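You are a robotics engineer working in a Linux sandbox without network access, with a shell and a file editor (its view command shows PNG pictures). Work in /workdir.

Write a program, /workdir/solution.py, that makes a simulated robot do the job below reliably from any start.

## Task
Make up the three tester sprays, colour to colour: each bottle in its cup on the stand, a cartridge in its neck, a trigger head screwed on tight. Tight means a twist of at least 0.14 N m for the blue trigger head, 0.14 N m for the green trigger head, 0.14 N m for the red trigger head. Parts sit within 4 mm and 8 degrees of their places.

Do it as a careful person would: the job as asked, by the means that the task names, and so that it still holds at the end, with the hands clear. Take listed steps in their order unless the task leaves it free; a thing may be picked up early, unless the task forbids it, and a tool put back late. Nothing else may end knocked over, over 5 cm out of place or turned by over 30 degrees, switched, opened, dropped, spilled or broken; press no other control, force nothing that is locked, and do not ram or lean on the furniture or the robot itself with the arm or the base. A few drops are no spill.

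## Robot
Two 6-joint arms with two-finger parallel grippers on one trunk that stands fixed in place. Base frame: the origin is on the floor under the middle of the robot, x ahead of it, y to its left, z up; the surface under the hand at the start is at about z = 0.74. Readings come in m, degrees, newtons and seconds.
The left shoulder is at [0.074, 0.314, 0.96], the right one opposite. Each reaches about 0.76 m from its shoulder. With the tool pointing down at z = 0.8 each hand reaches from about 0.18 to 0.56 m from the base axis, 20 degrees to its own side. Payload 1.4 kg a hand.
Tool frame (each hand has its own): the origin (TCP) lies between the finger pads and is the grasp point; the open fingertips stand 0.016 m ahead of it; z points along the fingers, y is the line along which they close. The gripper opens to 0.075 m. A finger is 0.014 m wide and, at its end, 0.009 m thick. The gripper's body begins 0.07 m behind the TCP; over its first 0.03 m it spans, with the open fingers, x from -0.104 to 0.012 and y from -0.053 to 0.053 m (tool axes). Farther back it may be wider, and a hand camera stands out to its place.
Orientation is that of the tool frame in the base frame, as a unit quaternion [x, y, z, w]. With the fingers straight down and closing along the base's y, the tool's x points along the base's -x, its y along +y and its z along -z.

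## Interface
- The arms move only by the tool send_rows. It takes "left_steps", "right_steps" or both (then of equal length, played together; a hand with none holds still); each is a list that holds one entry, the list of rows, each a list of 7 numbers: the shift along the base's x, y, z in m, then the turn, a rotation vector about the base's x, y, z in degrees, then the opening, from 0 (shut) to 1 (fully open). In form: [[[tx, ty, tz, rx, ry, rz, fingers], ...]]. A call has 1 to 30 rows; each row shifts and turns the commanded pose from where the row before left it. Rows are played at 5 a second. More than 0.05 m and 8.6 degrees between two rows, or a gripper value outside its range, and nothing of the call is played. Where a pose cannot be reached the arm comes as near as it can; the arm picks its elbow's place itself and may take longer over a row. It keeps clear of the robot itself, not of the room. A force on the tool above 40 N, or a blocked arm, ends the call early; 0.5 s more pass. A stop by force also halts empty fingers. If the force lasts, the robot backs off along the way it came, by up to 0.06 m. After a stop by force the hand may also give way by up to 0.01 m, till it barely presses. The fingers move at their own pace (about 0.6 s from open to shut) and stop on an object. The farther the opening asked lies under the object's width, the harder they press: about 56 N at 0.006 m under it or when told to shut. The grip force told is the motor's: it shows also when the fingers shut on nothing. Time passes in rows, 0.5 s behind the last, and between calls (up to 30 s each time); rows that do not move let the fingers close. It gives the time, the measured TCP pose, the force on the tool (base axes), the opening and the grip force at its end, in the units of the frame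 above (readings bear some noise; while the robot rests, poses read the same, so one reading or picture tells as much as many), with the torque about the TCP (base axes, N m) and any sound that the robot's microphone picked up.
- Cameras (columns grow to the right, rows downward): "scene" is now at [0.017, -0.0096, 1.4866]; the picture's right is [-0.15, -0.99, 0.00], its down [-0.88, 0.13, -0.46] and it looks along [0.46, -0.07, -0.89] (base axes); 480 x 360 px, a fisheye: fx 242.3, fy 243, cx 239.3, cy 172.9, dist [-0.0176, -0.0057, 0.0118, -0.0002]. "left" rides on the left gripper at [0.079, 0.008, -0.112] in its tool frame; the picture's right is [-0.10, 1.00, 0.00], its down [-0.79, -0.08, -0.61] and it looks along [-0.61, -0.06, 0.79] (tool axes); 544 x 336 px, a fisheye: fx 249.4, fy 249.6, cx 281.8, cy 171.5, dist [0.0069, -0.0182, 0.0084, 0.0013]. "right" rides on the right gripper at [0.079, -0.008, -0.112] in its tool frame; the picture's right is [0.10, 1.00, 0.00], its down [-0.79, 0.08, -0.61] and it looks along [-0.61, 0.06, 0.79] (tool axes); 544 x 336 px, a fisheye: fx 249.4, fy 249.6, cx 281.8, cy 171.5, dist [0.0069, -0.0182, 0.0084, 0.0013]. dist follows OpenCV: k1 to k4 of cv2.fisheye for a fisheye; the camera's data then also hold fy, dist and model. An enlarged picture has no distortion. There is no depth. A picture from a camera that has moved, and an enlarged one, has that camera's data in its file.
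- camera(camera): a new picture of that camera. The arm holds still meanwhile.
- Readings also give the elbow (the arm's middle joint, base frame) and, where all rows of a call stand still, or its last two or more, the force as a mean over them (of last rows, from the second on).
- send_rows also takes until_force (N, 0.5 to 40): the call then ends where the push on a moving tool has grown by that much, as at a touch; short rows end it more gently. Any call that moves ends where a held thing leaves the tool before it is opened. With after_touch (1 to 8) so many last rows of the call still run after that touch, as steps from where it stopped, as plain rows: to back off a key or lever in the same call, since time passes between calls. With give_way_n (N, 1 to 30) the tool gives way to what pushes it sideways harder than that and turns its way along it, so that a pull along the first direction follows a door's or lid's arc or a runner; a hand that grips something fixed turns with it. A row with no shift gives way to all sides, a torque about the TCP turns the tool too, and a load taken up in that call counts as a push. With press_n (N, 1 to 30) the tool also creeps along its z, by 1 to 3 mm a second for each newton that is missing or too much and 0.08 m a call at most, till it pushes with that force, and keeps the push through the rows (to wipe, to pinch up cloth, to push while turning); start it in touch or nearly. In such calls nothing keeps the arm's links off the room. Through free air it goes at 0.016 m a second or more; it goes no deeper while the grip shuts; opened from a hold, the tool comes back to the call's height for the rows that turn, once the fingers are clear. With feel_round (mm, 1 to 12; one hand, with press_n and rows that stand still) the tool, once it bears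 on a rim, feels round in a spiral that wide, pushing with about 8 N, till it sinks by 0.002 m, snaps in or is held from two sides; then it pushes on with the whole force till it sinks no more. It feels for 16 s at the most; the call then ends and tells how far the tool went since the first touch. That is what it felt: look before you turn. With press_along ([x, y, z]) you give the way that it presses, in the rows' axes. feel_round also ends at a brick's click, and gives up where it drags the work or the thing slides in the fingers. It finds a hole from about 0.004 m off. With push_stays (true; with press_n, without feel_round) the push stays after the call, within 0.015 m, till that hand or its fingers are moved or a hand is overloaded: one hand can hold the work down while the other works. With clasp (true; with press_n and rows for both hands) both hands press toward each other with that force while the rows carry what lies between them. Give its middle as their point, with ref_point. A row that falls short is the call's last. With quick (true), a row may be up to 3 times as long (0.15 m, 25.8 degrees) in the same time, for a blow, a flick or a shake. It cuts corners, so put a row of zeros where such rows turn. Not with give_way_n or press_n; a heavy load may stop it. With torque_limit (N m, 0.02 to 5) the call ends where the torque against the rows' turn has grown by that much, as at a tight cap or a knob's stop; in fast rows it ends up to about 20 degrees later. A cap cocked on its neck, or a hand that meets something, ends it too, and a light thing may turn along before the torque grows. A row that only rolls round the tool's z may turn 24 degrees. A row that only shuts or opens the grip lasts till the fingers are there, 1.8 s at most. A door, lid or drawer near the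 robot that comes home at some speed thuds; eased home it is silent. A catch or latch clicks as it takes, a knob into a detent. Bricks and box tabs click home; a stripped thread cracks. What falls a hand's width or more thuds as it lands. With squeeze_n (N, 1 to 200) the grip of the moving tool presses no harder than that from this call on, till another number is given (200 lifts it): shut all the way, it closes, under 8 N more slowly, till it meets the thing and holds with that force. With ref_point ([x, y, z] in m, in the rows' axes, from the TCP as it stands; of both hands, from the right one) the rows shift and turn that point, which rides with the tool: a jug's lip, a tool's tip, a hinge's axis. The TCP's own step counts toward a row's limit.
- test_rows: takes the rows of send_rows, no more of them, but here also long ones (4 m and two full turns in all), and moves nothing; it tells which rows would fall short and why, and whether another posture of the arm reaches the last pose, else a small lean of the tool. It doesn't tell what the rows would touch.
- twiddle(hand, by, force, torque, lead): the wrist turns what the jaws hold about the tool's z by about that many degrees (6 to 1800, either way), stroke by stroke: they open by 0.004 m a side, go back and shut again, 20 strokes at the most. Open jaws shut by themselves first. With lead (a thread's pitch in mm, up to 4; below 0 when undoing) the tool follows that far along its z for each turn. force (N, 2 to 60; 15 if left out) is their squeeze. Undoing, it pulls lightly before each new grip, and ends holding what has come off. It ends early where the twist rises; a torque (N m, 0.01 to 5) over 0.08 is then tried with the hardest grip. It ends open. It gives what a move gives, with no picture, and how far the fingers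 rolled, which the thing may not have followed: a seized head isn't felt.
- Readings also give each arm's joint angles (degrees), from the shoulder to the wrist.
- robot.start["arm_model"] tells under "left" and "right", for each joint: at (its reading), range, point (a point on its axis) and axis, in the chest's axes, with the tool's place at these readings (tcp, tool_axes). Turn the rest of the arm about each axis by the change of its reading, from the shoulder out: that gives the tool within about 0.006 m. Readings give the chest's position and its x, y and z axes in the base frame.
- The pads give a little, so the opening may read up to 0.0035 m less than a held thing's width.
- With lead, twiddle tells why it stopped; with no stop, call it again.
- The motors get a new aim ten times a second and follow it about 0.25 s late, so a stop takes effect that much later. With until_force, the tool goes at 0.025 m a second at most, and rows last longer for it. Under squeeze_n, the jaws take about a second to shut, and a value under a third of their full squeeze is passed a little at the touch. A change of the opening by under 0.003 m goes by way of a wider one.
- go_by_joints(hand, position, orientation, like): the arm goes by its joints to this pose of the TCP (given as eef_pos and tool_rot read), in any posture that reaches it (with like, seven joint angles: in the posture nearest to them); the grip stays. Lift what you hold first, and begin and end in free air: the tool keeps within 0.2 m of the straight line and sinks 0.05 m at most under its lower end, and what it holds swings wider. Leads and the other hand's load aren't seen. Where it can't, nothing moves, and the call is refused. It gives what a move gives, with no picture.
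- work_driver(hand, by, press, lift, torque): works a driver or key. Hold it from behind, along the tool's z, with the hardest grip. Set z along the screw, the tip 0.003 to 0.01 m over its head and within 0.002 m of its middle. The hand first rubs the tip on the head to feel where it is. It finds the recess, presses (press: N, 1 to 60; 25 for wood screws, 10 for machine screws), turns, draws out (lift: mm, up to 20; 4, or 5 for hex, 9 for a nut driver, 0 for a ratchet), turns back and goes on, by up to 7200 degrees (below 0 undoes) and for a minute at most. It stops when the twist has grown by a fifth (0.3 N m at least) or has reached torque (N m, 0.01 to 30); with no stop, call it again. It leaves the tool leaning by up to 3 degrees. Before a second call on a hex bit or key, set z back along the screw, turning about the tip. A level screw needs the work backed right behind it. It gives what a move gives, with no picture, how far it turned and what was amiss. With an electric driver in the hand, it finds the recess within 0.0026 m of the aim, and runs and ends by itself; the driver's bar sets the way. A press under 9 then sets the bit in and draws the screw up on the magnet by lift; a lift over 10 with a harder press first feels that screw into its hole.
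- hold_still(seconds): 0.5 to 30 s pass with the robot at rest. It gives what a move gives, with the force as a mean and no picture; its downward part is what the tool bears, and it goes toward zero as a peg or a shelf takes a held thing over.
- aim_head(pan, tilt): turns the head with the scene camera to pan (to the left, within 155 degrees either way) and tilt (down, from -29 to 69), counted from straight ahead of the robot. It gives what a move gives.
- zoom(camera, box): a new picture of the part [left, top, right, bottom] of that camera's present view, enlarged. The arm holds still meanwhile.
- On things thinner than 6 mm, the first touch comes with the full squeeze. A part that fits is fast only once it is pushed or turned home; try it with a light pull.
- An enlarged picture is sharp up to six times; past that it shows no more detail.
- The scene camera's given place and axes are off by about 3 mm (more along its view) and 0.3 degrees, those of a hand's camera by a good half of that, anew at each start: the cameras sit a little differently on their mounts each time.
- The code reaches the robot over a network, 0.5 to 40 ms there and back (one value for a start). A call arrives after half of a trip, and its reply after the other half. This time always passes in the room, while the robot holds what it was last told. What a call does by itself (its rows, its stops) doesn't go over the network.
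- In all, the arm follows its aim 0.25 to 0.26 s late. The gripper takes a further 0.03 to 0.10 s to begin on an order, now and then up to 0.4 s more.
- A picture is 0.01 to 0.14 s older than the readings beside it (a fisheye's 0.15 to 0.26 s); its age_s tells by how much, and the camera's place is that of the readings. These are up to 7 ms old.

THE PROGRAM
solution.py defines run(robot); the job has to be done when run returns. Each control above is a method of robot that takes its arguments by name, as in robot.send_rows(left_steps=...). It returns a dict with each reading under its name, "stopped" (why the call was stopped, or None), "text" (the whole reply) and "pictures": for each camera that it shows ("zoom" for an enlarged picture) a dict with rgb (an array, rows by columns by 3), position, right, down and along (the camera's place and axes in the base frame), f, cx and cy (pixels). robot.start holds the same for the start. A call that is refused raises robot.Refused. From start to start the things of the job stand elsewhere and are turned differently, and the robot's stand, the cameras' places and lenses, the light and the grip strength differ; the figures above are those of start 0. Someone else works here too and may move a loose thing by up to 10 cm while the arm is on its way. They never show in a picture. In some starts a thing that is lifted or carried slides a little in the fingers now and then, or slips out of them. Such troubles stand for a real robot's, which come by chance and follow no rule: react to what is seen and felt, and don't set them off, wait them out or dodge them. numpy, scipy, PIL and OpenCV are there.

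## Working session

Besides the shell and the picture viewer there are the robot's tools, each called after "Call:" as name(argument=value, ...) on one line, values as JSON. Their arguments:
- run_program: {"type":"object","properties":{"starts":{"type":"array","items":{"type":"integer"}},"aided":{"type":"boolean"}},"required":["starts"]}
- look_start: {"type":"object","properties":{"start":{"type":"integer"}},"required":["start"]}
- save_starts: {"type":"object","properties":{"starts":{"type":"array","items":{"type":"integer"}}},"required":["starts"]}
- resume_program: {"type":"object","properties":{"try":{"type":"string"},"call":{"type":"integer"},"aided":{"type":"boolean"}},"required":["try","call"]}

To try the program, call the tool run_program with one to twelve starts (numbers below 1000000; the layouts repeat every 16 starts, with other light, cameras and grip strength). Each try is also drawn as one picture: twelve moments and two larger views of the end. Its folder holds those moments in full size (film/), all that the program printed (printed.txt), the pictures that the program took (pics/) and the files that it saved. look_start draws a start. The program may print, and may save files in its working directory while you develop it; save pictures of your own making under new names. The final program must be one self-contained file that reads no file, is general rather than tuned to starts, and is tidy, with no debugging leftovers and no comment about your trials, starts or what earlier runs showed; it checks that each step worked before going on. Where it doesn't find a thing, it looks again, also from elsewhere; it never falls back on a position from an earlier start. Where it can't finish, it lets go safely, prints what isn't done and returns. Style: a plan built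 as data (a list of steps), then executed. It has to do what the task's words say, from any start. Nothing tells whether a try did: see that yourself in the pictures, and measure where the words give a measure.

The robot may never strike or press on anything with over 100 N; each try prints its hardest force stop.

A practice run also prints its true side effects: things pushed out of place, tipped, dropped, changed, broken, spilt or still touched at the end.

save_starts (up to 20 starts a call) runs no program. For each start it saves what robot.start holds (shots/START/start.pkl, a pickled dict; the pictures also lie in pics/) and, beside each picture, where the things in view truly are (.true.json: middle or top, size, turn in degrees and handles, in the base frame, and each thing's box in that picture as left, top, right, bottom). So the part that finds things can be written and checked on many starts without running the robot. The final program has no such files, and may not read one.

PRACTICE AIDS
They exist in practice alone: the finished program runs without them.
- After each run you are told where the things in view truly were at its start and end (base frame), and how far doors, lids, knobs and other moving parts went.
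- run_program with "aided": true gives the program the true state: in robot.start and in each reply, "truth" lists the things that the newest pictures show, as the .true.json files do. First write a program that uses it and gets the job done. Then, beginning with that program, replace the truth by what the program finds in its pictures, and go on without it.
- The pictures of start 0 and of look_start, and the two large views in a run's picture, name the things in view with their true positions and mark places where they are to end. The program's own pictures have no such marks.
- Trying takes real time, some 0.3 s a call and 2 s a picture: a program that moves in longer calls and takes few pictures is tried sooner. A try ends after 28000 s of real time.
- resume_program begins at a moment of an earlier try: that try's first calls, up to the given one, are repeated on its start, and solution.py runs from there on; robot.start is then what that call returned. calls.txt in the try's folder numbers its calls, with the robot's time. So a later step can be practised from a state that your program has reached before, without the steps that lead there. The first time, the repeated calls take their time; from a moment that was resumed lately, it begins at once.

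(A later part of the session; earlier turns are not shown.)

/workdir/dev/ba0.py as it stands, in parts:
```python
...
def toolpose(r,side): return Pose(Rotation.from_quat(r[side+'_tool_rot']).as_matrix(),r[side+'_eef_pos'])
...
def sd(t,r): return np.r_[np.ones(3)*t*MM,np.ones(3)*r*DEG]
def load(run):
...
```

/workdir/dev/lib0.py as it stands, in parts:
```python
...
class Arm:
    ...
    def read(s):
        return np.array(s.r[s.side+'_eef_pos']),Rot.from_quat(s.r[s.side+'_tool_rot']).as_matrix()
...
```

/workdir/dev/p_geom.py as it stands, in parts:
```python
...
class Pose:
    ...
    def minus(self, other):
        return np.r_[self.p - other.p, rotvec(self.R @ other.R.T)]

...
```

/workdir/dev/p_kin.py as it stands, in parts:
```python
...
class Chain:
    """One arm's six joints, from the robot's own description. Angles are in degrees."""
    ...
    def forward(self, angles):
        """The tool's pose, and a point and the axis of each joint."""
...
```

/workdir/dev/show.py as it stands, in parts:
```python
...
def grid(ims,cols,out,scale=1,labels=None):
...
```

```bash
cd /workdir; cat dev/p_vision.py dev/models_dev.py
```

```text
# ---------------------------------------------------------------- fitting shapes to pictures

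class Solid:
    """A convex solid of one colour, from its corners in mm."""

    def __init__(self, corners, colour, traced=True, opaque=True):
        self.corners = np.asarray(corners, float) * MM
        self.colour, self.traced, self.opaque = colour, traced, opaque
        hull = ConvexHull(self.corners)
        _, first, face = np.unique(hull.equations.round(6) + 0.0, axis=0, return_index=True, return_inverse=True)
        self.planes, face = hull.equations[first], face.ravel()
        self.edges = np.array([
            (*np.delete(hull.simplices[a], k), face[a], face[b])
            for a in range(len(face)) for k, b in enumerate(hull.neighbors[a]) if a < b and face[a] != face[b]])
        self.centre = (self.corners.min(0) + self.corners.max(0)) / 2
        self.radius = np.linalg.norm(self.corners - self.centre, axis=1).max()

    def outline(self, eye):
        """Edges between faces that look toward the eye and faces that look away."""
        front = self.planes[:, :3] @ eye + self.planes[:, 3] > 0
        return self.edges[front[self.edges[:, 2]] != front[self.edges[:, 3]], :2]

    def depth(self, eye, rays):
        """Distance along each unit ray to the solid, inf where it misses."""
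        depth = np.full(len(rays), np.inf)
        to_centre = self.centre - eye
        near = to_centre @ to_centre - np.maximum(rays @ to_centre, 0) ** 2 < self.radius ** 2
        if near.any():
            slope = rays[near] @ self.planes[:, :3].T
            t = -(self.planes[:, :3] @ eye + self.planes[:, 3]) / np.where(np.abs(slope) < 1e-12, 1e-12, slope)
            enter = np.where(slope < 0, t, -np.inf).max(1)
            leave = np.where(slope >= 0, t, np.inf).min(1)
            depth[near] = np.where((enter < leave) & (enter > 0), enter, np.inf)
        return depth


class Body:
    """Solids that move together. `anchor` is the Body or Rig they ride on, if any."""

    def __init__(self, name, solids, pose=None, anchor=None):
        self.name, self.solids, self.local, self.anchor = name, solids, pose, anchor

    @property
    def pose(self):
        return self.local if self.anchor is None else self.anchor.pose @ self.local

    @pose.setter
    def pose(self, pose):
        self.local = pose if self.anchor is None else self.anchor.pose.inv() @ pose

    def ride_on(self, anchor):
        pose, self.anchor = self.pose, anchor
        self.pose = pose

    def rides_on(self, other):
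        return self is other or (self.anchor is not None and self.anchor.rides_on(other))


class View:
    """One picture. `eye` is a Body whose pose is the camera's (x right, y down, z along)."""

    def __init__(self, picture, eye, white=None):
        self.eye = eye
        self.f = np.array([picture['f'], picture.get('fy', picture['f'])])
        self.centre = np.array([picture['cx'], picture['cy']]) + PIXEL_CENTRE
        self.dist = picture.get('dist')
        rgb = picture['rgb'].astype(np.float32)
        self.size = np.array(rgb.shape[1::-1])
        self.white = self.counter_colour(rgb) if white is None else white
        self.rgb = rgb * (np.float32(RGB['counter']) / self.white)
        self.blurs = {}

    @staticmethod
    def counter_colour(rgb):
        """The colour of counter and wall, which fill most of any whole picture."""
        pixels = rgb[::4, ::4].reshape(-1, 3)
        pixels = pixels[pixels.min(1) > 0.55 * pixels.max(1)]
        light = pixels.sum(1)
        return np.median(pixels[light >= 0.7 * np.percentile(light, 75)], axis=0)

    def blurred(self, sigma):
        if sigma not in self.blurs:
            self.blurs[sigma] = cv2.GaussianBlur(self.rgb, (0, 0), sigma)
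        return self.blurs[sigma]

    def pixels_of(self, seen):
        """Pixels of points given in the camera's frame."""
        r = np.maximum(np.hypot(seen[..., 0], seen[..., 1]), 1e-9)
        angle = np.arctan2(r, seen[..., 2])
        if self.dist is None:
            radius = np.tan(np.minimum(angle, 1.5))
        else:
            a2, k = np.minimum(angle, 1.4) ** 2, self.dist
            radius = angle * (1 + a2 * (k[0] + a2 * (k[1] + a2 * (k[2] + a2 * k[3]))))
        return self.centre + self.f * seen[..., :2] * (radius / r)[..., None]

    def project(self, points):
        return self.pixels_of(self.eye.pose.inv().apply(points))

    def inside(self, uv, margin=3):
        ok = np.all((uv > margin) & (uv < self.size - 1 - margin), axis=-1)
        if self.dist is not None:
            ok &= np.linalg.norm((uv - self.centre) / self.f, axis=-1) < LENS_RIM
        return ok

    def sample(self, uv, sigma):
        flat = uv.reshape(-1, uv.shape[-2], 2).astype(np.float32)
        colours = cv2.remap(self.blurred(sigma), flat[..., 0], flat[..., 1], cv2.INTER_LINEAR,
                            borderMode=cv2.BORDER_REPLICATE)
        return colours.reshape(*uv.shape[:-1], 3)


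def cast(bodies, eye, rays):
    """Depth and colour name of the first solid on each ray; clear solids are told apart."""
    depth, colour = np.full(len(rays), np.inf), np.full(len(rays), 'counter', object)
    veil = np.full(len(rays), np.inf)
    for body in bodies:
        pose = body.pose
        local_eye, local_rays = pose.inv().apply(eye), rays @ pose.R
        for solid in body.solids:
            d = solid.depth(local_eye, local_rays)
            if solid.opaque:
                colour[d < depth] = solid.colour
                depth = np.minimum(depth, d)
            else:
                veil = np.minimum(veil, d)
    return depth, colour, veil


class Trace:
    """Points along the visible outlines of bodies in one view, with the colour step expected at each."""

    def __init__(self, view, bodies, scene, spacing=5.0):
        self.view, self.bodies = view, bodies
        eye = view.eye.pose.p
        parts = [(index, solid, *self.outline_points(solid, body.pose, spacing))
                 for index, body in enumerate(bodies) for solid in body.solids if solid.traced]
        count = [len(part[2]) for part in parts]
        owner = np.repeat([part[0] for part in parts], count)
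        colour = np.repeat(np.array([part[1].colour for part in parts], object), count)
        clear = np.repeat([not part[1].opaque for part in parts], count)
        local, point, along, out, tag = (np.concatenate([part[k] for part in parts]) for k in (2, 3, 4, 5, 6))
        sid = np.repeat([bodies[part[0]].solids.index(part[1]) for part in parts], count)  # DEV
        keep = view.inside(view.project(point))
        owner, colour, clear, local, point, along, out, tag, sid = (
            a[keep] for a in (owner, colour, clear, local, point, along, out, tag, sid))
        distance = np.linalg.norm(point - eye, axis=1)
        nudge = out * np.clip(2.0 * distance / view.f[0], 0.4 * MM, 2 * MM)[:, None]
        depth, seen, veil = cast(scene, eye, unit(np.concatenate([point - 0.5 * nudge, point + nudge]) - eye))
        n = len(point)
        hidden = np.minimum(depth, veil)
        keep = (hidden[n:] > distance - 4 * MM) & (seen[n:] != colour) & (seen[n:] != 'robot')
        keep &= np.where(clear, (depth[:n] > distance - 4 * MM) & (veil[n:] >= depth[n:]),
                         (seen[:n] == colour) & (veil[:n] > distance - 4 * MM))
        self.owner, self.local, self.distance = owner[keep], local[keep], distance[keep]
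        self.colour, self.tag, self.sid = colour[keep], tag[keep], sid[keep]
        step = [np.subtract(RGB[a], RGB[b]) + SHEEN.get(a, 0) * np.array([[0], [0.5], [1]])
                for a, b in zip(colour[keep], seen[n:][keep])]
        self.step = unit(np.reshape(step, (-1, 3, 3)))
        point, along, out = point[keep], along[keep], out[keep]
        uv = view.project(point)
        tangent = unit(view.project(point + along * 1e-4) - uv)
        self.normal = tangent[:, ::-1] * [1, -1]
        self.normal *= np.sign(np.sum(self.normal * (view.project(point + out * 1e-4) - uv), 1))[:, None]

    def outline_points(self, solid, pose, spacing):
        eye = pose.inv().apply(self.view.eye.pose.p)
        ends = solid.outline(eye)
        a, b = solid.corners[ends[:, 0]], solid.corners[ends[:, 1]]
        gap = max(1.2 * MM, spacing * np.linalg.norm(solid.centre - eye) / self.view.f[0])
        length = np.linalg.norm(np.cross(b - a, unit(a - eye)), axis=1)
        marks = np.arange(gap / 2, length.sum(), gap)
        edge = np.searchsorted(np.cumsum(length), marks)
        share = (np.cumsum(length)[edge] - marks) / length[edge]
        local = a[edge] + (b - a)[edge] * share[:, None]
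        along = unit(b - a)[edge]
        out = unit(np.cross(along, local - eye))
        out *= np.sign(np.sum(out * (local - solid.corners.mean(0)), 1))[:, None]
        return local, pose.apply(local), along @ pose.R.T, out @ pose.R.T, np.c_[ends[edge], share]

    def points(self):
        points = np.zeros_like(self.local)
        for index, body in enumerate(self.bodies):
            points[self.owner == index] = body.pose.apply(self.local[self.owner == index])
        return points

    def strength(self, uv, sigma):
        """How clearly the expected colour step shows at pixels uv[point, k]."""
        across = self.normal[:, None] * max(sigma, 0.8)
        change = self.view.sample(uv - across, sigma) - self.view.sample(uv + across, sigma)
        size = np.linalg.norm(change, axis=-1)
        likeness = (change @ self.step.transpose(0, 2, 1)).max(-1) / (size + 1e-6)
        return size * np.clip(2 * likeness - 0.4, 0, 1) * self.view.inside(uv, 2)

    def match(self, reach):
        """Finds the nearest good edge across each point, within `reach` pixels."""
        offsets = np.arange(-np.ceil(reach) - 1, np.ceil(reach) + 1.1, 0.5)
        uv = self.view.project(self.points())
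        strength = self.strength(uv[:, None] + self.normal[:, None] * offsets[:, None], 0.8)
        left, middle, right = strength[:, :-2], strength[:, 1:-1], strength[:, 2:]
        merit = np.sqrt(middle) * np.exp(-(offsets[1:-1] / reach) ** 2)
        merit[(middle < left) | (middle < right) | (middle < FAINTEST_EDGE)] = 0
        rows, best = np.arange(len(uv)), merit.argmax(1)
        l, m, r = left[rows, best], middle[rows, best], right[rows, best]
        self.offset = offsets[1:-1][best] + 0.25 * (l - r) / np.minimum(l - 2 * m + r, -1e-6)
        self.found = merit[rows, best] > 0
        self.offset[~self.found] = 0
        sides = uv[:, None] + self.normal[:, None] * (self.offset[:, None] + [-2, 2])[..., None]
        inner, outer = self.view.sample(sides, 0.8).sum(-1).T
        self.offset -= BLOOM * (inner - outer) / (inner + outer + 1)
        self.target = np.sum(uv * self.normal, 1) + self.offset
        self.noise = np.hypot(0.35, 0.25 * MM * self.view.f[0] / self.distance)

    def linearise(self):
        """World points, their misses in pixels, and how the misses change as the points move."""
        points = self.points()
        across = np.sum(self.view.project(points + 1e-5 * np.eye(4)[:, None, 1:]) * self.normal, -1)
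        return points, self.target - across[0], ((across[1:] - across[0]) / 1e-5).T

    def agreement(self, body=None):
        """The share of (one body's) points that lie on a found edge, and the number of points."""
        chosen = np.array([body is None or b is body for b in self.bodies])[self.owner]
        close = self.found & (np.abs(self.linearise()[1]) < 0.5 + 2 * self.noise)
        return (close[chosen].mean() if chosen.any() else 0.0), int(chosen.sum())


def fit(views, bodies, scene, free, reaches=(8, 5, 3, 2)):
    """Moves the things in `free` ({Body: six standard deviations}) till outlines and pictures agree.

    Returns the traces, and each free thing's remaining standard deviations.
    """
    start = {thing: thing.pose for thing in free}
    prior = 1 / np.concatenate(list(free.values())) ** 2
    for reach in reaches:
        traces = [trace for trace in (Trace(view, bodies, scene) for view in views) if len(trace.local)]
        for trace in traces:
            trace.match(reach * max(1.0, (trace.view.f[0] / 250) ** 0.5))
        for tolerance in (reach, reach / 2, reach / 4, reach / 4):
            normal = np.diag(prior)
            pull = prior * np.concatenate([start[thing].minus(thing.pose) for thing in free])
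            for trace in traces:
                points, miss, slope = trace.linearise()
                columns = []
                for thing in free:
                    sign = np.array([body.rides_on(thing) for body in bodies], float)[trace.owner]
                    sign -= trace.view.eye.rides_on(thing)
                    columns.append(sign[:, None] * np.c_[slope, np.cross(points - thing.pose.p, slope)])
                jacobian = np.hstack(columns)
                scale = trace.noise * max(1.5, 2 * tolerance)
                weight = trace.found / (1 + (miss / scale) ** 2) ** 2 / trace.noise ** 2 / EDGE_REDUNDANCY
                normal += jacobian.T @ (jacobian * weight[:, None])
                pull += jacobian.T @ (miss * weight)
            for thing, step in zip(free, np.linalg.solve(normal, pull).reshape(-1, 6)):
                thing.pose = thing.pose.moved(step)
    spread = np.sqrt(np.diag(np.linalg.inv(normal))).reshape(-1, 6)
    return traces, dict(zip(free, spread))


def best_steps(trace, pivot, steps, sigma, sign=1):
    """Ranks trial steps (shift and turn about `pivot`) of the traced points by the edges they meet."""
    points, scores = trace.points() - pivot, []
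    to_camera = trace.view.eye.pose.inv()
    for chunk in np.array_split(steps * sign, 1 + len(steps) * len(points) // 200000):
        turns = Rotation.from_rotvec(chunk[:, 3:]).as_matrix()
        moved = np.einsum('kij,nj->nki', turns, points) + pivot + chunk[:, :3]
        strength = trace.strength(trace.view.pixels_of(to_camera.apply(moved)), sigma)
        scores.append(np.mean(strength / (strength + 25), 0))
    scores = np.concatenate(scores)
    order = np.argsort(-scores)
    return steps[order], scores[order]


def lattice(*ranges):
    """All steps of six numbers, each given as (half range, spacing) or 0."""
    axes = [np.arange(-round(r[0] / r[1]), round(r[0] / r[1]) + 1) * r[1] if r else [0.0] for r in ranges]
    return np.stack(np.meshgrid(*axes), -1).reshape(-1, 6)


PIXEL_CENTRE=-0.5
BLOOM=0.9
SHEEN={'red':110,'green':90,'blue':110}
LENS_RIM=1.05
FAINTEST_EDGE=8.0
EDGE_REDUNDANCY=6.0
RGB = {'counter': (180,170,150),'wood':(140,105,65),'plate':(55,60,70),'yellow':(190,190,30),'red':(165,35,30),'green':(30,105,45),'blue':(35,70,150),'white':(190,188,182),'tube':(150,148,142),'robot':(40,40,40),
 'clear red':(165,65,65),'clear green':(65,120,70),'clear blue':(70,90,160)}
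D=dict(pz=8,sx=151,sy0=-52,sy1=-31,cx=118,cy=6,cox=33.2,coy=26,cix=29,ciy=21.5,ctop=41,cth=1.5,px=160,py=55,
 bz=8,bx=85,by=135,botx=-38,cartx=50,fx=35,fy=27,fz=17,hr=15,hz=32,
 rz=8,rx=60,ry=140,shx=22,shy=137,shz=112,sht=5,lowz=52,postt=8,
 colr=18,colh=30,hw=11,hbev=1.5,hb=-25,hf=38,ht=67,hbz=40,hfz=46,hbt=52,htx=-5,hbx=-18,hbx2=12,hbb=46,tube=2,
 botr=13,both=98,botsh=118,bothx=27.5,bothy=20,neckr=14,bottop=136,flr=12.5,flz=41,ctr=9.2,cth2=53)
D.update(pz=9.0, sx=150.0, sy0=-51.1, sy1=-31.4, cx=118.0, cy=5.9, cox=33.3, coy=25.7, cix=28.8, ciy=20.9, ctop=40.7, cth=2.4, shx=21.9, shy=135.6,  sht=5.9, lowz=48.5, colh=29.5, hw=11.8, hbev=1.6, hb=-24.3, hf=36.4, ht=67.0, hbz=40.6, hfz=49.3, hbt=53.7, htx=-9.4, hbx=-19.5, hbx2=11.9, hbb=48.6)
def box(x,y,z): return [(a,b,c) for a in x for b in y for c in z]
def pm(a): return (-a,a)
def lathe(profile,at=(0,0),n=28):
    t=np.arange(n)*2*np.pi/n
    return np.concatenate([np.c_[at[0]+r*np.cos(t),at[1]+r*np.sin(t),np.full(n,z)] for r,z in profile])
def bevel(prof,w,b):
    P=np.array(prof,float);e=unit(np.roll(P,-1,0)-P);n=e[:,::-1]*[1,-1]
    if np.sum(n*(P.mean(0)-P))<0: n=-n
    m=np.roll(n,1,0);Q=P+b*(n+m)/(1+np.sum(n*m,1))[:,None]
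    return [(x,y,z) for A,ww in ((Q+b*n,w-b),(Q,w)) if 0 for x,z in A for y in pm(ww)]+[(x,y,z) for A,ww in ((Q-b*n,w-b),(Q-b*m,w-b),(Q,w)) for x,z in A for y in pm(ww)]
def shapes(D):
    d=type('d',(),D);S={}
    s=[(box(pm(d.px),pm(d.py),(0,d.pz)),'plate'),(box(pm(d.sx),(d.sy0,d.sy1),(d.pz,d.pz+.2)),'yellow')]
    for k,c in zip((-1,0,1),('blue','green','red')):
        for sg in (-1,1):
            pr=[(d.cix,d.pz),(d.cox,d.pz),(d.cox,d.ctop),(d.cox-d.cth,d.ctop),(d.cix,d.ctop-7)]
            s.append(([(k*d.cx+sg*x,d.cy+y,z) for x,z in pr for y in pm(d.coy)],c))
            pr=[(d.ciy,d.pz),(d.coy,d.pz),(d.coy,d.ctop),(d.coy-d.cth,d.ctop),(d.ciy,d.ctop-7)]
            s.append(([(k*d.cx+x,d.cy+sg*y,z) for y,z in pr for x in pm(d.cox)],c))
    S['stand']=s
    s=[(box(pm(d.bx),pm(d.by),(0,d.bz)),'wood')]
    for y in (-90,0,90): s.append((lathe([(d.hr,d.bz),(d.hr,d.hz)],(d.cartx,y)),'wood'))
    for y in (-90,0,90): s.append((box((d.botx-d.fx,d.botx+d.fx),(y-d.fy,y+d.fy),(d.bz,d.fz)),'wood'))
    S['board']=s
    s=[(box(pm(d.rx),pm(d.ry),(0,d.rz)),'wood'),(box(pm(d.shx),pm(d.shy),(d.shz-d.sht,d.shz)),'wood'),(box(pm(d.shx),pm(d.shy),(d.lowz-d.sht,d.lowz)),'wood')]
    for sg in (-1,1): s.append((box(pm(d.shx),(sg*d.shy,sg*(d.shy-d.postt)),(d.rz,d.shz)),'wood'))
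    S['rack']=s
    for c in ('blue','green','red'):
        prof=[(d.hb,d.hbb),(d.hb,d.hbt),(d.htx,d.ht),(d.hf,d.ht),(d.hf,d.hfz),(d.hbx2,d.hbz),(d.hbx,d.hbz)]
        S[c+' head']=[(lathe([(d.colr-.8,0),(d.colr,1),(d.colr,d.colh-1),(d.colr-.8,d.colh)]),c),(bevel(prof,d.hw,d.hbev),c),
            (lathe([(9,d.colh),(9,d.hbz)]),'white',False),(box((d.hf,47),pm(7),(49,63)),'white',False),([(x,y,z) for x,z in [(24,42),(33,42),(39,15),(36,15)] for y in pm(5)],'white',False),(lathe([(d.tube,-98),(d.tube,0)],n=12),'tube',False)]
        S[c+' cart']=[(lathe([(d.flr,d.flz),(d.flr,d.cth2)]),c),(lathe([(d.ctr,0),(d.ctr,d.flz)]),c)]
        def ring(hx,hy,r,z,n=7):
            return [((hx-r)*sx+r*np.cos(t)*sx,(hy-r)*sy+r*np.sin(t)*sy,z) for sx in (-1,1) for sy in (-1,1) for t in np.linspace(0,np.pi/2,n)]
        S[c+' bottle']=[(ring(d.bothx,d.bothy,d.botr,0)+ring(d.bothx,d.bothy,d.botr,d.both)+ring(15,15,14.9,d.botsh),'clear '+c,True,False),(lathe([(d.neckr,d.botsh),(d.neckr,d.bottop)]),'clear '+c,True,False)]
    return S
def finger(sg,gap):
    g=gap/2
    return [(x,sg*y,z) for x,y,z in [(9,g-2,19),(-9,g-2,19),(0,g+9,19),(15,g-2,-72),(15,g+34,-72),(-85,g-2,-72),(-85,g+34,-72)]]
def gripper(gap):
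    return [Solid(finger(-1,gap),'robot',False),Solid(finger(1,gap),'robot',False),Solid(box((-106,22),pm(75),(-130,-66)),'robot',False)]
```

```bash
cd /workdir; cat dev/ba0.py dev/kin1.py dev/lib0.py dev/e3.py dev/show.py mont.py; ls runs shots shots/0 shots/0/pics; cat shots/0/pics/000_scene.true.json | head -c 3500
```

```text
import pickle,sys,time
exec(open('p_geom.py').read());exec(open('models_dev.py').read());exec(open('p_vision.py').read())
from show import grid
np.set_printoptions(precision=2,suppress=True,linewidth=200)
def campose(p): return Pose(np.c_[p['right'],p['down'],p['along']],p['position'])
def toolpose(r,side): return Pose(Rotation.from_quat(r[side+'_tool_rot']).as_matrix(),r[side+'_eef_pos'])
def draw(view,traces,scale=1,flip=False):
    im=cv2.resize(np.clip(view.rgb,0,255).astype(np.uint8),None,fx=scale,fy=scale,interpolation=cv2.INTER_CUBIC)
    for t in traces:
        if t.view is not view: continue
        uv=(view.project(t.points())+.5)*scale-.5
        ok=t.found&(np.abs(t.linearise()[1])<0.5+2*t.noise) if hasattr(t,'found') else np.ones(len(uv),bool)
        for (u,v),o in zip(uv,ok): cv2.circle(im,(int(u*8),int(v*8)),8,(0,255,255) if o else (255,0,255),-1,cv2.LINE_AA,3)
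    return im[::-1,::-1] if flip else im
def build(D,B=None):
    S=shapes(D)
    if B is None: B={n:Body(n,None) for n in S}
    for n in S: B[n].solids=[Solid(*s) for s in S[n]]
    return B
def place(B,D):
    for c,y in zip(('red','green','blue'),(-90,0,90)): B[c+' head'].anchor=B['rack'];B[c+' head'].local=upright(np.array([0,y,D['shz']])*MM)
    for c,y in zip(('green','red','blue'),(-90,0,90)): B[c+' cart'].anchor=B['board'];B[c+' cart'].local=upright(np.array([D['cartx'],y,D['bz']])*MM)
    for c,y in zip(('red','blue','green'),(-90,0,90)): B[c+' bottle'].anchor=B['board'];B[c+' bottle'].local=upright(np.array([D['botx'],y,D['bz']])*MM)
def sd(t,r): return np.r_[np.ones(3)*t*MM,np.ones(3)*r*DEG]
def load(run):
    L=pickle.load(open(f'../runs/{run}/log.pkl','rb'))
    G=[]
    for i,(tag,cam,bx,pic,_,last) in enumerate(L):
        if bx is None:
            eye=Body('eye',[],campose(pic));v=View(pic,eye)
            g=dict(i=i,cam=cam,eye=eye,views=[v],read=campose(pic),last=last,extra=[]);G.append(g)
            if cam!='scene': g['extra']=[Body('grip',gripper(last[cam+'_finger_gap']*1000),campose(pic).inv()@toolpose(last,cam),eye)]
        else: G[-1]['views'].append(View(pic,G[-1]['eye'],G[-1]['views'][0].white))
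    return G
def localize(g,B,rng=7):
    bodies=[b for b in B.values() if any(s.traced for s in b.solids)];scene=list(B.values())+g['extra']
    eye=g['eye']
    t=Trace(g['views'][0],bodies,scene,9)
    st=lattice(0,0,0,(rng*DEG,.7*DEG),(rng*DEG,.7*DEG),(rng*DEG,1.4*DEG));st[:,3:]=st[:,3:]@eye.pose.R.T
    st,sc=best_steps(t,eye.pose.p,st,2.5,-1)
    eye.pose=eye.pose.moved(st[0])
    tr,sp=fit(g['views'][:1],bodies,scene,{eye:sd(8,3)},(10,7,5,3,2))
    if len(g['views'])>1: tr,sp=fit(g['views'],bodies,scene,{eye:sd(8,3)},(4,3,2))
    g['traces']=tr
    return sc[0],tr[0].agreement(),sp[eye]
if __name__=='__main__':
    B=build(D);place(B,D)
    B['stand'].pose=upright([0.442,0.005,0.74],-72);B['board'].pose=upright([0.453,0.316,0.74],-90);B['rack'].pose=upright([0.457,-0.265,0.74],-95)
    G=load('005_start4')
    for g in G:
        t0=time.time();sc,ag,sp=localize(g,B,2 if g['cam']=='scene' else 7)
        e=g['eye'].pose.minus(g['read'])
        print(g['i'],g['cam'],round(sc,2),np.array(ag),e[:3]/MM,e[3:]/DEG,sp[:3]/MM,sp[3:]/DEG,round(time.time()-t0,1))
    grid([draw(g['views'][0],g['traces'],1,True) for g in G[1:]][::2],3,'/tmp/a.png')
    pickle.dump([g['eye'].pose for g in G],open('eyes.pkl','wb'))
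exec(open('ba0.py').read().split("if __name__")[0]);exec(open('p_kin.py').read())
st=pickle.load(open('../shots/4/start.pkl','rb'))
G=load('005_start4');eyes,D,BP=pickle.load(open('ba1.pkl','rb'))
for side in ('left','right'):
    ch=Chain(st['arm_model'][side],np.array(st['chest position']))
    dat=[]
    for g,e in zip(G,eyes):
        if g['cam']!=side: continue
        q=np.array(g['last'][side+'_joint angles'])[ch.moving];tp=toolpose(g['last'],side)
        dat.append((q,tp,tp.inv()@g['read'],e,g['i']))
    print(np.array([ch.forward(d[0])[0].minus(d[1])/sd(1,1) for d in dat]).std(0), dat[0][2].p*1000)
    for name,pr in [('off',[3]*6+[1e-3]*6+[1.5]*3+[.15]*3+[1e-3]*6),('off+comp',[3]*6+[1]*6+[1.5]*3+[.15]*3+[1e-3]*6),('off+comp+base',[3]*6+[1]*6+[1.5]*3+[.15]*3+[2]*3+[.3]*3)]:
        def res(x):
            r=[]
            for q,tp,m,e,i in dat:
                t=ch.forward(q+x[:6]+x[6:12]*ch.sag(q))[0]@ch.forward(q)[0].inv()@tp
                t=Pose().moved(x[18:24]*sd(1,1))@t
                c=t@m.moved(x[12:18]*sd(1,1))
                r.append((e@m.inv()).minus(c@m.inv())/sd(1,1))
            return np.array(r)
        s=least_squares(lambda x:np.r_[(res(x)/[1,1,1,.3,.3,.3]).ravel(),x/pr],np.zeros(24),loss='soft_l1')
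        print(side,name,s.x[:6],s.x[6:12],s.x[12:18],s.x[18:],'\n   rms',res(s.x).std(0))
    for d,r in zip(dat,res(s.x)): print(d[4],d[0],ch.sag(d[0])[3:],r)
import numpy as np, pickle, time, os, sys
from scipy.spatial.transform import Rotation as Rot
np.set_printoptions(precision=4,suppress=True,linewidth=200)
def px(cam,P):
    d=np.asarray(P,float)-cam['position']
    x,y,z=d@cam['right'],d@cam['down'],d@cam['along']
    if 'dist' not in cam: return np.stack([cam['cx']+cam['f']*x/z, cam['cy']+cam['f']*y/z],-1)
    r=np.hypot(x,y); th=np.arctan2(r,z); k=cam['dist']
    td=th*(1+k[0]*th**2+k[1]*th**4+k[2]*th**6+k[3]*th**8)
    return np.stack([cam['cx']+cam['f']*td*x/r, cam['cy']+cam['fy']*td*y/r],-1)
def tool(az,tilt):
    return (Rot.from_euler('z',az,degrees=True)*Rot.from_euler('y',180-tilt,degrees=True)).as_matrix()
class Arm:
    def __init__(s,robot,side):
        s.robot=robot;s.side=side;s.r=robot.start
        s.p,s.R=s.read();s.g=1.0;s.verbose=False
    def read(s):
        return np.array(s.r[s.side+'_eef_pos']),Rot.from_quat(s.r[s.side+'_tool_rot']).as_matrix()
    def go(s,p,R=None,g=None,step=0.03,ang=6,still=0,**kw):
        R=s.R if R is None else R
        if g is not None: s.g=g
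        p=np.array(p,float)
        d=p-s.p;w=Rot.from_matrix(R@s.R.T).as_rotvec(degrees=True)
        n=max(1,int(np.ceil(max(np.linalg.norm(d)/step,np.linalg.norm(w)/ang))))
        rows=[[*map(float,d/n),*map(float,w/n),s.g]]*n+[[0,0,0,0,0,0,s.g]]*still
        for i in range(0,len(rows),30):
            s.r=s.robot.send_rows(**{s.side+'_steps':[rows[i:i+30]]},**kw)
        s.p,s.R=p,R
        extra=[l for l in s.r['text'].split('\n') if not l.startswith(('clock','left_','right_','chest','head','left joints','right joints'))]
        if extra or s.r['stopped']: print(p,extra,s.r['stopped'])
        global LAST; LAST={k:v for k,v in s.r.items() if k!='pictures'}
        pr,Rr=s.read()
        if s.verbose: print(s.side,"t",s.r["clock"],'cmd',p,'err mm',((pr-p)*1000).round(1),'deg',Rot.from_matrix(Rr@R.T).as_rotvec(degrees=True).round(2),'q',s.r[s.side+'_joint angles'],'F',s.r[s.side+'_force'],'T',s.r[s.side+'_ft_torque'],'gap',s.r[s.side+'_finger_gap'],s.r['stopped'],list(s.r['pictures']))
        return s.r
LOG=[];LAST=None
def shot(robot,cam,tag,box=None):
    r=robot.camera(camera=cam) if box is None else robot.zoom(camera=cam,box=[int(b) for b in box])
    p=r['pictures'][cam if box is None else 'zoom']
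    LOG.append((tag,cam,box,p,{k:v for k,v in r.items() if k!='pictures'},LAST))
    return p
def save():
    pickle.dump(LOG,open('log.pkl','wb'))

def zat(robot,cam,tag,pic,P,w):
    u,v=px(pic,P);H,W=pic['rgb'].shape[:2]
    u=np.clip(u,w,W-w);v=np.clip(v,w,H-w)
    return shot(robot,cam,tag,[u-w,v-w,u+w,v+w])
import pickle
def toolpose(r,side): return Pose(Rotation.from_quat(r[side+'_tool_rot']).as_matrix(),r[side+'_eef_pos'])
def run(robot):
    rng=np.random.default_rng(0);log=[];pics=[]
    A={}
    for side in ('left','right'):
        ch=Chain(robot.start['arm_model'][side],np.array(robot.start['chest position']))
        A[side]=[ch,ch.at.copy()]
    def go(goals,n,still,g=1.0,**kw):
        rows={}
        for side,q in goals.items():
            ch,q0=A[side];P=[ch.forward(q0+(q-q0)*k/n)[0] for k in range(n+1)]
            rows[side+'_steps']=[[[*map(float,b.minus(a)*[1,1,1,1/DEG,1/DEG,1/DEG]),g] for a,b in zip(P,P[1:])]+[[0,0,0,0,0,0,g]]*still]
            A[side][1]=q
        r=robot.send_rows(**rows,**kw)
        if r['stopped']: print(r['text'])
        log.append(({s:A[s][1].copy() for s in A},n,still,{k:v for k,v in r.items() if k not in('pictures','truth')}))
        return r
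    def ik(side,p,h,t): return A[side][0].inverse(Pose(tool_axes(h,t),p),A[side][1])[0]
    go({s:A[s][1] for s in A},1,3)
    go({'right':ik('right',[0.38,-0.41,1.0],0,10)},8,2)
    for pl,pr in [(([0.38,0.3,1.0],0,30),([0.38,-0.3,1.02],0,30)),(([0.50,0.25,0.98],-10,40),([0.50,-0.2,1.02],10,40)),(([0.42,0.12,0.9],-20,25),([0.42,-0.12,0.92],20,25))]:
        base={'left':ik('left',*pl),'right':ik('right',*pr)}
        go(base,20,4)
        for k in range(24):
            amp=[3,3,1.5][k%3]
            n,still=[(3,5),(6,0),(2,2)][k%3]
            go({s:base[s]+rng.uniform(-amp,amp,6) for s in A},n,still)
            if k%3==1: go({s:A[s][1] for s in A},1,0);go({s:A[s][1] for s in A},1,5)
    go({'left':ik('left',[0.42,0.08,0.95],0,25),'right':ik('right',[0.44,-0.07,0.97],75,40)},22,4)
    for g in (1.0,0.0):
        go({s:A[s][1] for s in A},1,5,g)
        pics.append((robot.camera(camera='right')['pictures']['right'],robot.zoom(camera='right',box=[170,60,390,280])['pictures']['zoom'],robot.camera(camera='left')['pictures']['left'],log[-1][3]))
    go({'left':ik('left',[0.42,0.08,0.95],0,25),'right':ik('right',[0.44,-0.12,0.92],75,40)},8,4)
    pics.append((robot.camera(camera='right')['pictures']['right'],robot.zoom(camera='right',box=[170,60,390,280])['pictures']['zoom'],robot.camera(camera='left')['pictures']['left'],log[-1][3]))
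    pickle.dump((log,pics),open('log.pkl','wb'))
import pickle,sys,numpy as np,cv2
from PIL import Image
def grid(ims,cols,out,scale=1,labels=None):
    ims=[cv2.resize(i,None,fx=scale,fy=scale,interpolation=cv2.INTER_CUBIC) if scale!=1 else i.copy() for i in ims]
    w=max(i.shape[1] for i in ims);h=max(i.shape[0] for i in ims)
    W=np.zeros((h*((len(ims)+cols-1)//cols),w*min(cols,len(ims)),3),np.uint8)
    for k,i in enumerate(ims):
        i=np.ascontiguousarray(i)
        if labels: cv2.putText(i,str(labels[k]),(4,14),0,0.5,(255,0,255),1)
        W[(k//cols)*h:(k//cols)*h+i.shape[0],(k%cols)*w:(k%cols)*w+i.shape[1]]=i
    Image.fromarray(W).save(out)
def plot(series,xr=None,yr=None,size=(310,240),title='',line=False):
    im=np.full((size[1],size[0],3),255,np.uint8)
    X=np.concatenate([s[0] for s in series]);Y=np.concatenate([s[1] for s in series])
    xr=xr or (X.min(),X.max()+1e-9);yr=yr or (Y.min(),Y.max()+1e-9)
    f=lambda x,y:(int(25+(x-xr[0])/(xr[1]-xr[0])*(size[0]-32)),int(size[1]-16-(y-yr[0])/(yr[1]-yr[0])*(size[1]-32)))
    def ticks(a,b):
        st=10**np.floor(np.log10((b-a)/4));st*=[k for k in(1,2,5,10) if (b-a)/(st*k)<=8][0];return np.arange(np.ceil(a/st),np.floor(b/st)+1)*st
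    for t in ticks(*xr): cv2.line(im,f(t,yr[0]),f(t,yr[1]),(220,220,220));cv2.putText(im,'%g'%round(t,6),(f(t,yr[0])[0]-8,size[1]-3),0,.33,(0,0,0))
    for t in ticks(*yr): cv2.line(im,f(xr[0],t),f(xr[1],t),(220,220,220));cv2.putText(im,'%g'%round(t,6),(0,f(xr[0],t)[1]+3),0,.33,(0,0,0))
    for x,y,c in series:
        pts=[f(a,b) for a,b in zip(x,y)]
        for p in pts: cv2.circle(im,p,2,c,-1)
        if line and len(pts)>1: cv2.polylines(im,[np.array(pts)],False,c,1)
    cv2.putText(im,title,(40,11),0,.42,(0,0,0));return im
import sys
from PIL import Image
def mont(files,out,cols=3,scale=1):
    ims=[Image.open(f).convert('RGB') for f in files]
    ims=[i.resize((int(i.width*scale),int(i.height*scale)),Image.LANCZOS) if scale!=1 else i for i in ims]
    w=max(i.width for i in ims);h=max(i.height for i in ims)
    rows=(len(ims)+cols-1)//cols
    W=Image.new('RGB',(w*min(cols,len(ims)),h*rows))
    for k,i in enumerate(ims): W.paste(i,((k%cols)*w,(k//cols)*h))
    W.save(out)
if __name__=='__main__':
    mont(sys.argv[4:],sys.argv[1],int(sys.argv[2]),float(sys.argv[3]))
runs:
002_start1
003_start4
004_start4
005_start4
006_start4
006_start7

shots:
0
1
10
11
12
13
14
15
2
3
4
5
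6
7
8
9

shots/0:
pics
start.pkl

shots/0/pics:
000_left.json
000_left.png
000_left.true.json
000_right.json
000_right.png
000_right.true.json
000_scene.json
000_scene.png
000_scene.true.json
{"time_s": 0.0, "things": [{"name": "tester stand", "centre": [0.421, 0.043, 0.76], "size": [0.32, 0.11, 0.041], "yaw": -101.0, "tilt": 0, "foot_top_z": [0.74, 0.781], "box": [162, 156, 255, 187]}, {"name": "blue tester bottle", "centre": [0.46, 0.353, 0.816], "size": [0.055, 0.04, 0.136], "yaw": -90.0, "tilt": 0, "foot_top_z": [0.748, 0.884], "box": [108, 150, 133, 178]}, {"name": "blue cartridge", "centre": [0.55, 0.265, 0.774], "size": [0.025, 0.025, 0.053], "yaw": -90.0, "tilt": 0, "foot_top_z": [0.748, 0.801], "box": [141, 138, 150, 148]}, {"name": "green tester bottle", "centre": [0.55, 0.353, 0.816], "size": [0.055, 0.04, 0.136], "yaw": -90.0, "tilt": 0, "foot_top_z": [0.748, 0.884], "box": [111, 128, 135, 154]}, {"name": "green cartridge", "centre": [0.37, 0.265, 0.774], "size": [0.025, 0.025, 0.053], "yaw": -90.0, "tilt": 0, "foot_top_z": [0.748, 0.801], "box": [138, 183, 149, 193]}, {"name": "red tester bottle", "centre": [0.37, 0.353, 0.816], "size": [0.055, 0.04, 0.136], "yaw": -90.0, "tilt": 0, "foot_top_z": [0.748, 0.884], "box": [104, 178, 132, 201]}, {"name": "red cartridge", "centre": [0.46, 0.265, 0.774], "size": [0.025, 0.025, 0.053], "yaw": -90.0, "tilt": 0, "foot_top_z": [0.748, 0.801], "box": [139, 159, 148, 169]}, {"name": "blue trigger head", "centre": [0.552, -0.302, 0.836], "size": [0.036, 0.072, 0.165], "yaw": 5.0, "tilt": 0, "foot_top_z": [0.754, 0.919]}, {"name": "green trigger head", "centre": [0.462, -0.309, 0.836], "size": [0.036, 0.072, 0.165], "yaw": 5.0, "tilt": 0, "foot_top_z": [0.754, 0.919], "box": [309, 115, 324, 131]}, {"name": "red trigger head",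 "centre": [0.373, -0.316, 0.836], "size": [0.036, 0.072, 0.165], "yaw": 5.0, "tilt": 0, "foot_top_z": [0.754, 0.919], "box": [309, 137, 335, 165]}, {"name": "sprayer board", "centre": [0.461, -0.298, 0.796], "size": [0.12, 0.28, 0.112], "yaw": -85.0, "tilt": 0, "foot_top_z": [0.74, 0.852], "box": [278, 124, 327, 187]}, {"name": "shelf divider", "centre": [0.36, 0.547, 0.775], "size": [0.005, 0.111, 0.055], "yaw": 0.0, "tilt": 0, "foot_top_z": [0.748, 0.803], "box": [65, 194, 94, 207]}, {"name": "shelf divider", "centre": [0.41, 0.547, 0.775], "size": [0.005, 0.111, 0.055], "yaw": 0.0, "tilt": 0, "foot_top_z": [0.748, 0.803], "box": [67, 183, 95, 195]}, {"name": "shelf divider", "centre": [0.46, 0.547, 0.775], "size": [0.005, 0.111, 0.055], "yaw": 0.0, "tilt": 0, "foot_top_z": [0.748, 0.803], "box": [69, 171, 96, 182]}, {"name": "bath cleaner card", "centre": [0.294, 0.724, 0.778], "size": [0.09, 0.064, 0.001], "yaw": -90.0, "tilt": 91, "foot_top_z": [0.746, 0.81], "box": [40, 216, 55, 224]}, {"name": "divider holder", "centre": [0.46, 0.547, 0.75], "size": [0.11, 0.24, 0.02], "yaw": -90.0, "tilt": 0, "foot_top_z": [0.74, 0.76], "box": [70, 152, 102, 212]}]}
```

View /workdir/start0/pics/000_scene.png

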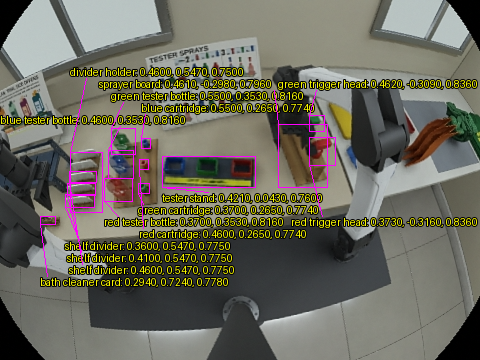

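```bash
cd /workdir/dev; cat > /tmp/v.py <<'E'
import pickle,sys
sys.path.insert(0,'/workdir/dev')
from show import grid
L=pickle.load(open('/workdir/runs/005_start4/log.pkl','rb'))
for i,l in enumerate(L): print(i,l[0],l[1],l[2],end=' | ')
ims=[(l[3]['rgb'][::-1,::-1] if l[1]!='scene' else l[3]['rgb']) for l in L]
idx=[i for i,l in enumerate(L) if l[2] is not None]
grid([ims[i] for i in idx[:20]],5,'/tmp/a.png',0.6,idx[:20])
E
python3 /tmp/v.py
```

```text
0 s0 scene None | 1 scup scene [np.float64(183.83381774570518), np.float64(167.39211711670325), np.float64(227.83381774570518), np.float64(211.39211711670325)] | 2 scup scene [np.float64(215.75611843401674), np.float64(158.63501540850257), np.float64(259.75611843401674), np.float64(202.63501540850257)] | 3 scup scene [np.float64(246.42337117680972), np.float64(150.13184940379983), np.float64(290.4233711768097), np.float64(194.13184940379983)] | 4 sstand scene [np.float64(177.18725292189617), np.float64(121.12564755121664), np.float64(301.1872529218962), np.float64(245.12564755121664)] | 5 sboard scene [np.float64(99.42290515432117), np.float64(126.05849927076736), np.float64(199.42290515432117), np.float64(226.05849927076736)] | 6 srack scene [np.float64(267.4785522698699), np.float64(122.97304143514879), np.float64(367.4785522698699), np.float64(222.9730414351488)] | 7 L left None | 8 Lbot2 left [np.float64(214.15328961125272), np.float64(0.0), np.float64(394.1532896112527), np.float64(180.0)] | 9 L left None | 10 L left None | 11 L left None | 12 L left None | 13 Lcart left [np.float64(240.81533941618943), np.float64(32.15977297132089), np.float64(360.81533941618943), np.float64(152.15977297132088)] | 14 L left None | 15 Lbot left [np.float64(264.0238291504947), np.float64(60.7734311411825), np.float64(484.0238291504947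), np.float64(280.7734311411825)] | 16 L left None | 17 L left None | 18 Lcup left [np.float64(180.5522085962386), np.float64(0.0), np.float64(360.5522085962386), np.float64(180.0)] | 19 L left None | 20 L left None | 21 L left None | 22 L left None | 23 L left None | 24 L left None | 25 L left None | 26 R right None | 27 R right None | 28 Rhead right [np.float64(217.51350680362464), np.float64(0.0), np.float64(357.51350680362464), np.float64(140.0)] | 29 R right None | 30 R right None | 31 R right None | 32 Rhead2 right [np.float64(205.56874453806472), np.float64(18.80785287017423), np.float64(365.5687445380647), np.float64(178.80785287017423)] | 33 R right None | 34 R right None | 35 R right None | 36 Rhead3 right [np.float64(171.92928343290748), np.float64(70.01681238159634), np.float64(391.9292834329075), np.float64(290.0168123815963)] | 37 R right None | 38 R right None | 39 R right None | 40 R right None | 41 R right None | 42 R right None | 
```

View /tmp/a.png

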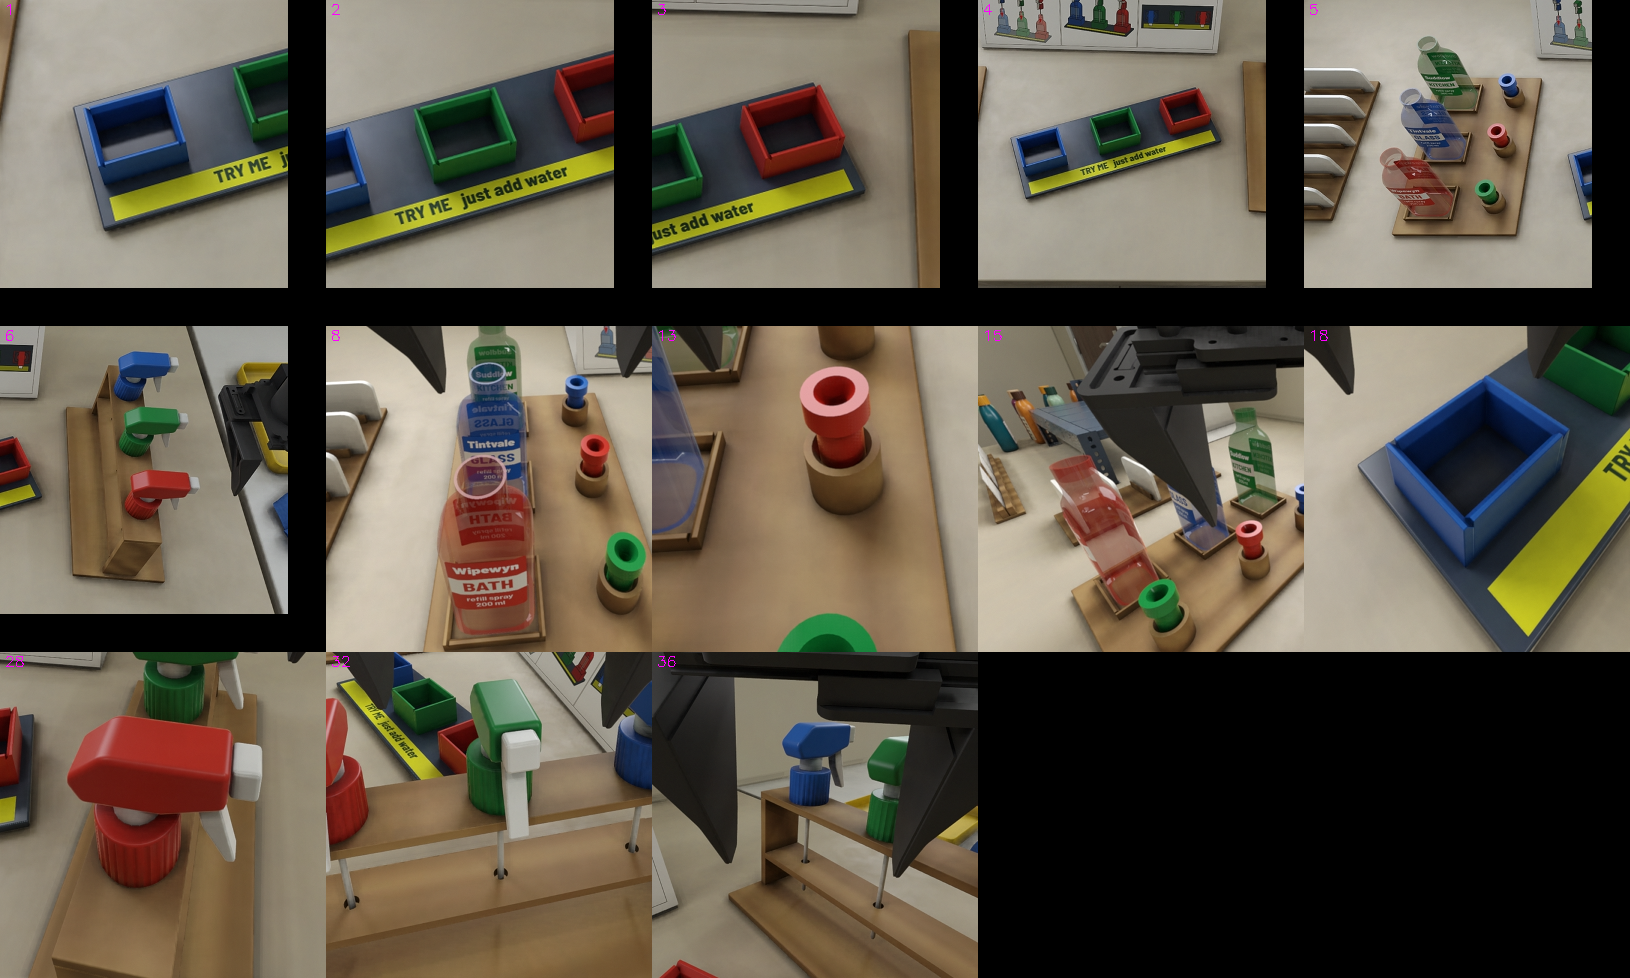

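```bash
cd /workdir/dev; cat > /tmp/v.py <<'E'
exec(open('ba0.py').read().split("if __name__")[0]);exec(open('p_kin.py').read())
np.set_printoptions(precision=5)
st=pickle.load(open('../shots/4/start.pkl','rb'))
print({k:v for k,v in st.items() if k not in('pictures','text','arm_model')})
print(st['arm_model']['left'])
print({k:v for k,v in st['pictures']['left'].items() if k!='rgb'})
log,pics=pickle.load(open('../runs/006_start4/log.pkl','rb'))
for side in('left','right'):
    ch=Chain(st['arm_model'][side],np.array(st['chest position']))
    E=np.array([ch.forward(np.array(l[3][side+'_joint angles'])[ch.moving])[0].minus(toolpose(l[3],side))/sd(1,1) for l in log])
    print(E.mean(0),E.std(0))
print(log[5][3]['text'])
E
python3 /tmp/v.py; cat fr1.py reach.py
```

```text
exec(open('ba0.py').read().split("if __name__")[0]);exec(open('p_kin.py').read())
from show import plot
P=[]
for si,s in enumerate((4,7)):
  st=pickle.load(open(f'../shots/{s}/start.pkl','rb'));log,pics=pickle.load(open(f'../runs/006_start{s}/log.pkl','rb'))
  for k,side in enumerate(('left','right')):
    ch=Chain(st['arm_model'][side],np.array(st['chest position']))
    C=np.array([l[0][side] for l in log]);Q=np.array([np.array(l[3][side+'_joint angles'])[ch.moving] for l in log]);still=np.array([l[2] for l in log])
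    tau=np.array([ch.jacobian(q)[1].T/DEG@np.r_[l[3][side+'_force'],l[3][side+'_ft_torque']] for q,l in zip(Q,log)])
    m=still>=2;E=C-Q
    f=[np.polyfit(E[m,j],tau[m,j],1) for j in range(6)]
    print(s,side,'kp Nm/rad',np.array([-a[0]/DEG for a in f]),'zero at',np.array([-a[1]/a[0] for a in f]),'res',np.array([np.std(tau[m,j]-np.polyval(f[j],E[m,j])) for j in range(6)]))
    dq=np.diff(Q,axis=0,prepend=Q[:1])
    for j in range(6):
        P.append(plot([(dq[mm,j],E[mm,j],c) for sv,c in ((5,(0,0,255)),(2,(0,170,0)),(0,(255,0,0))) for mm in [(still==sv)&(np.abs(dq[:,j])<6)]],(-6,6),(-2.5,2.5),title=f'{s} {side} J{j+1}'))
grid(P,6,'/tmp/a.png')
grid([p[k]['rgb'][::-1,::-1] for p in pics for k in (1,)]+[p[2]['rgb'][::-1,::-1] for p in pics],3,'/tmp/b.png')
exec(open('ba0.py').read().split("if __name__")[0]);exec(open('p_kin.py').read())
st=pickle.load(open('../shots/4/start.pkl','rb'));ch=Chain(st['arm_model']['right'],np.array(st['chest position']))
ch.limits=ch.limits+[2.5,-2.5];ch.limits[2,0]=28
def rng(d,z,t):
    q=np.array([0,20,90,50,90,0.]);ok=[]
    for h in range(0,140,5):
        q2,m=ch.inverse(Pose(tool_axes(h,t),[0.06+d,-0.3,z]),q)
        if m<1e-4: ok.append(h);q=q2
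    return '%3d-%3d'%(ok[0],ok[-1]) if ok and len(ok)==(ok[-1]-ok[0])//5+1 else ('   -   ' if not ok else 'gap    ')
T=(5,15,20,25,35,45,55)
print('             ',*['%7d'%t for t in T])
for z in (0.875,0.92,0.98,1.03):
    for d in (0.30,0.42,0.46,0.48,0.50,0.52,0.58,0.62):
        print('z %.3f d %.2f'%(z,d),*[rng(d,z,t) for t in T])Traceback (most recent call last):
  File "/tmp/v.py", line 1, in <module>
    exec(open('ba0.py').read().split("if __name__")[0]);exec(open('p_kin.py').read())
    ~~~~^^^^^^^^^^^^^^^^^^^^^^^^^^^^^^^^^^^^^^^^^^^^^^^
  File "<string>", line 3, in <module>
ModuleNotFoundError: No module named 'show'
```

```bash
cd /workdir/dev; PYTHONPATH=. python3 /tmp/v.py
```

```text
Traceback (most recent call last):
  File "/tmp/v.py", line 1, in <module>
    exec(open('ba0.py').read().split("if __name__")[0]);exec(open('p_kin.py').read())
    ~~~~^^^^^^^^^^^^^^^^^^^^^^^^^^^^^^^^^^^^^^^^^^^^^^^
  File "<string>", line 2, in <module>
  File "<string>", line 1, in <module>
ModuleNotFoundError: No module named 'cv2'
```

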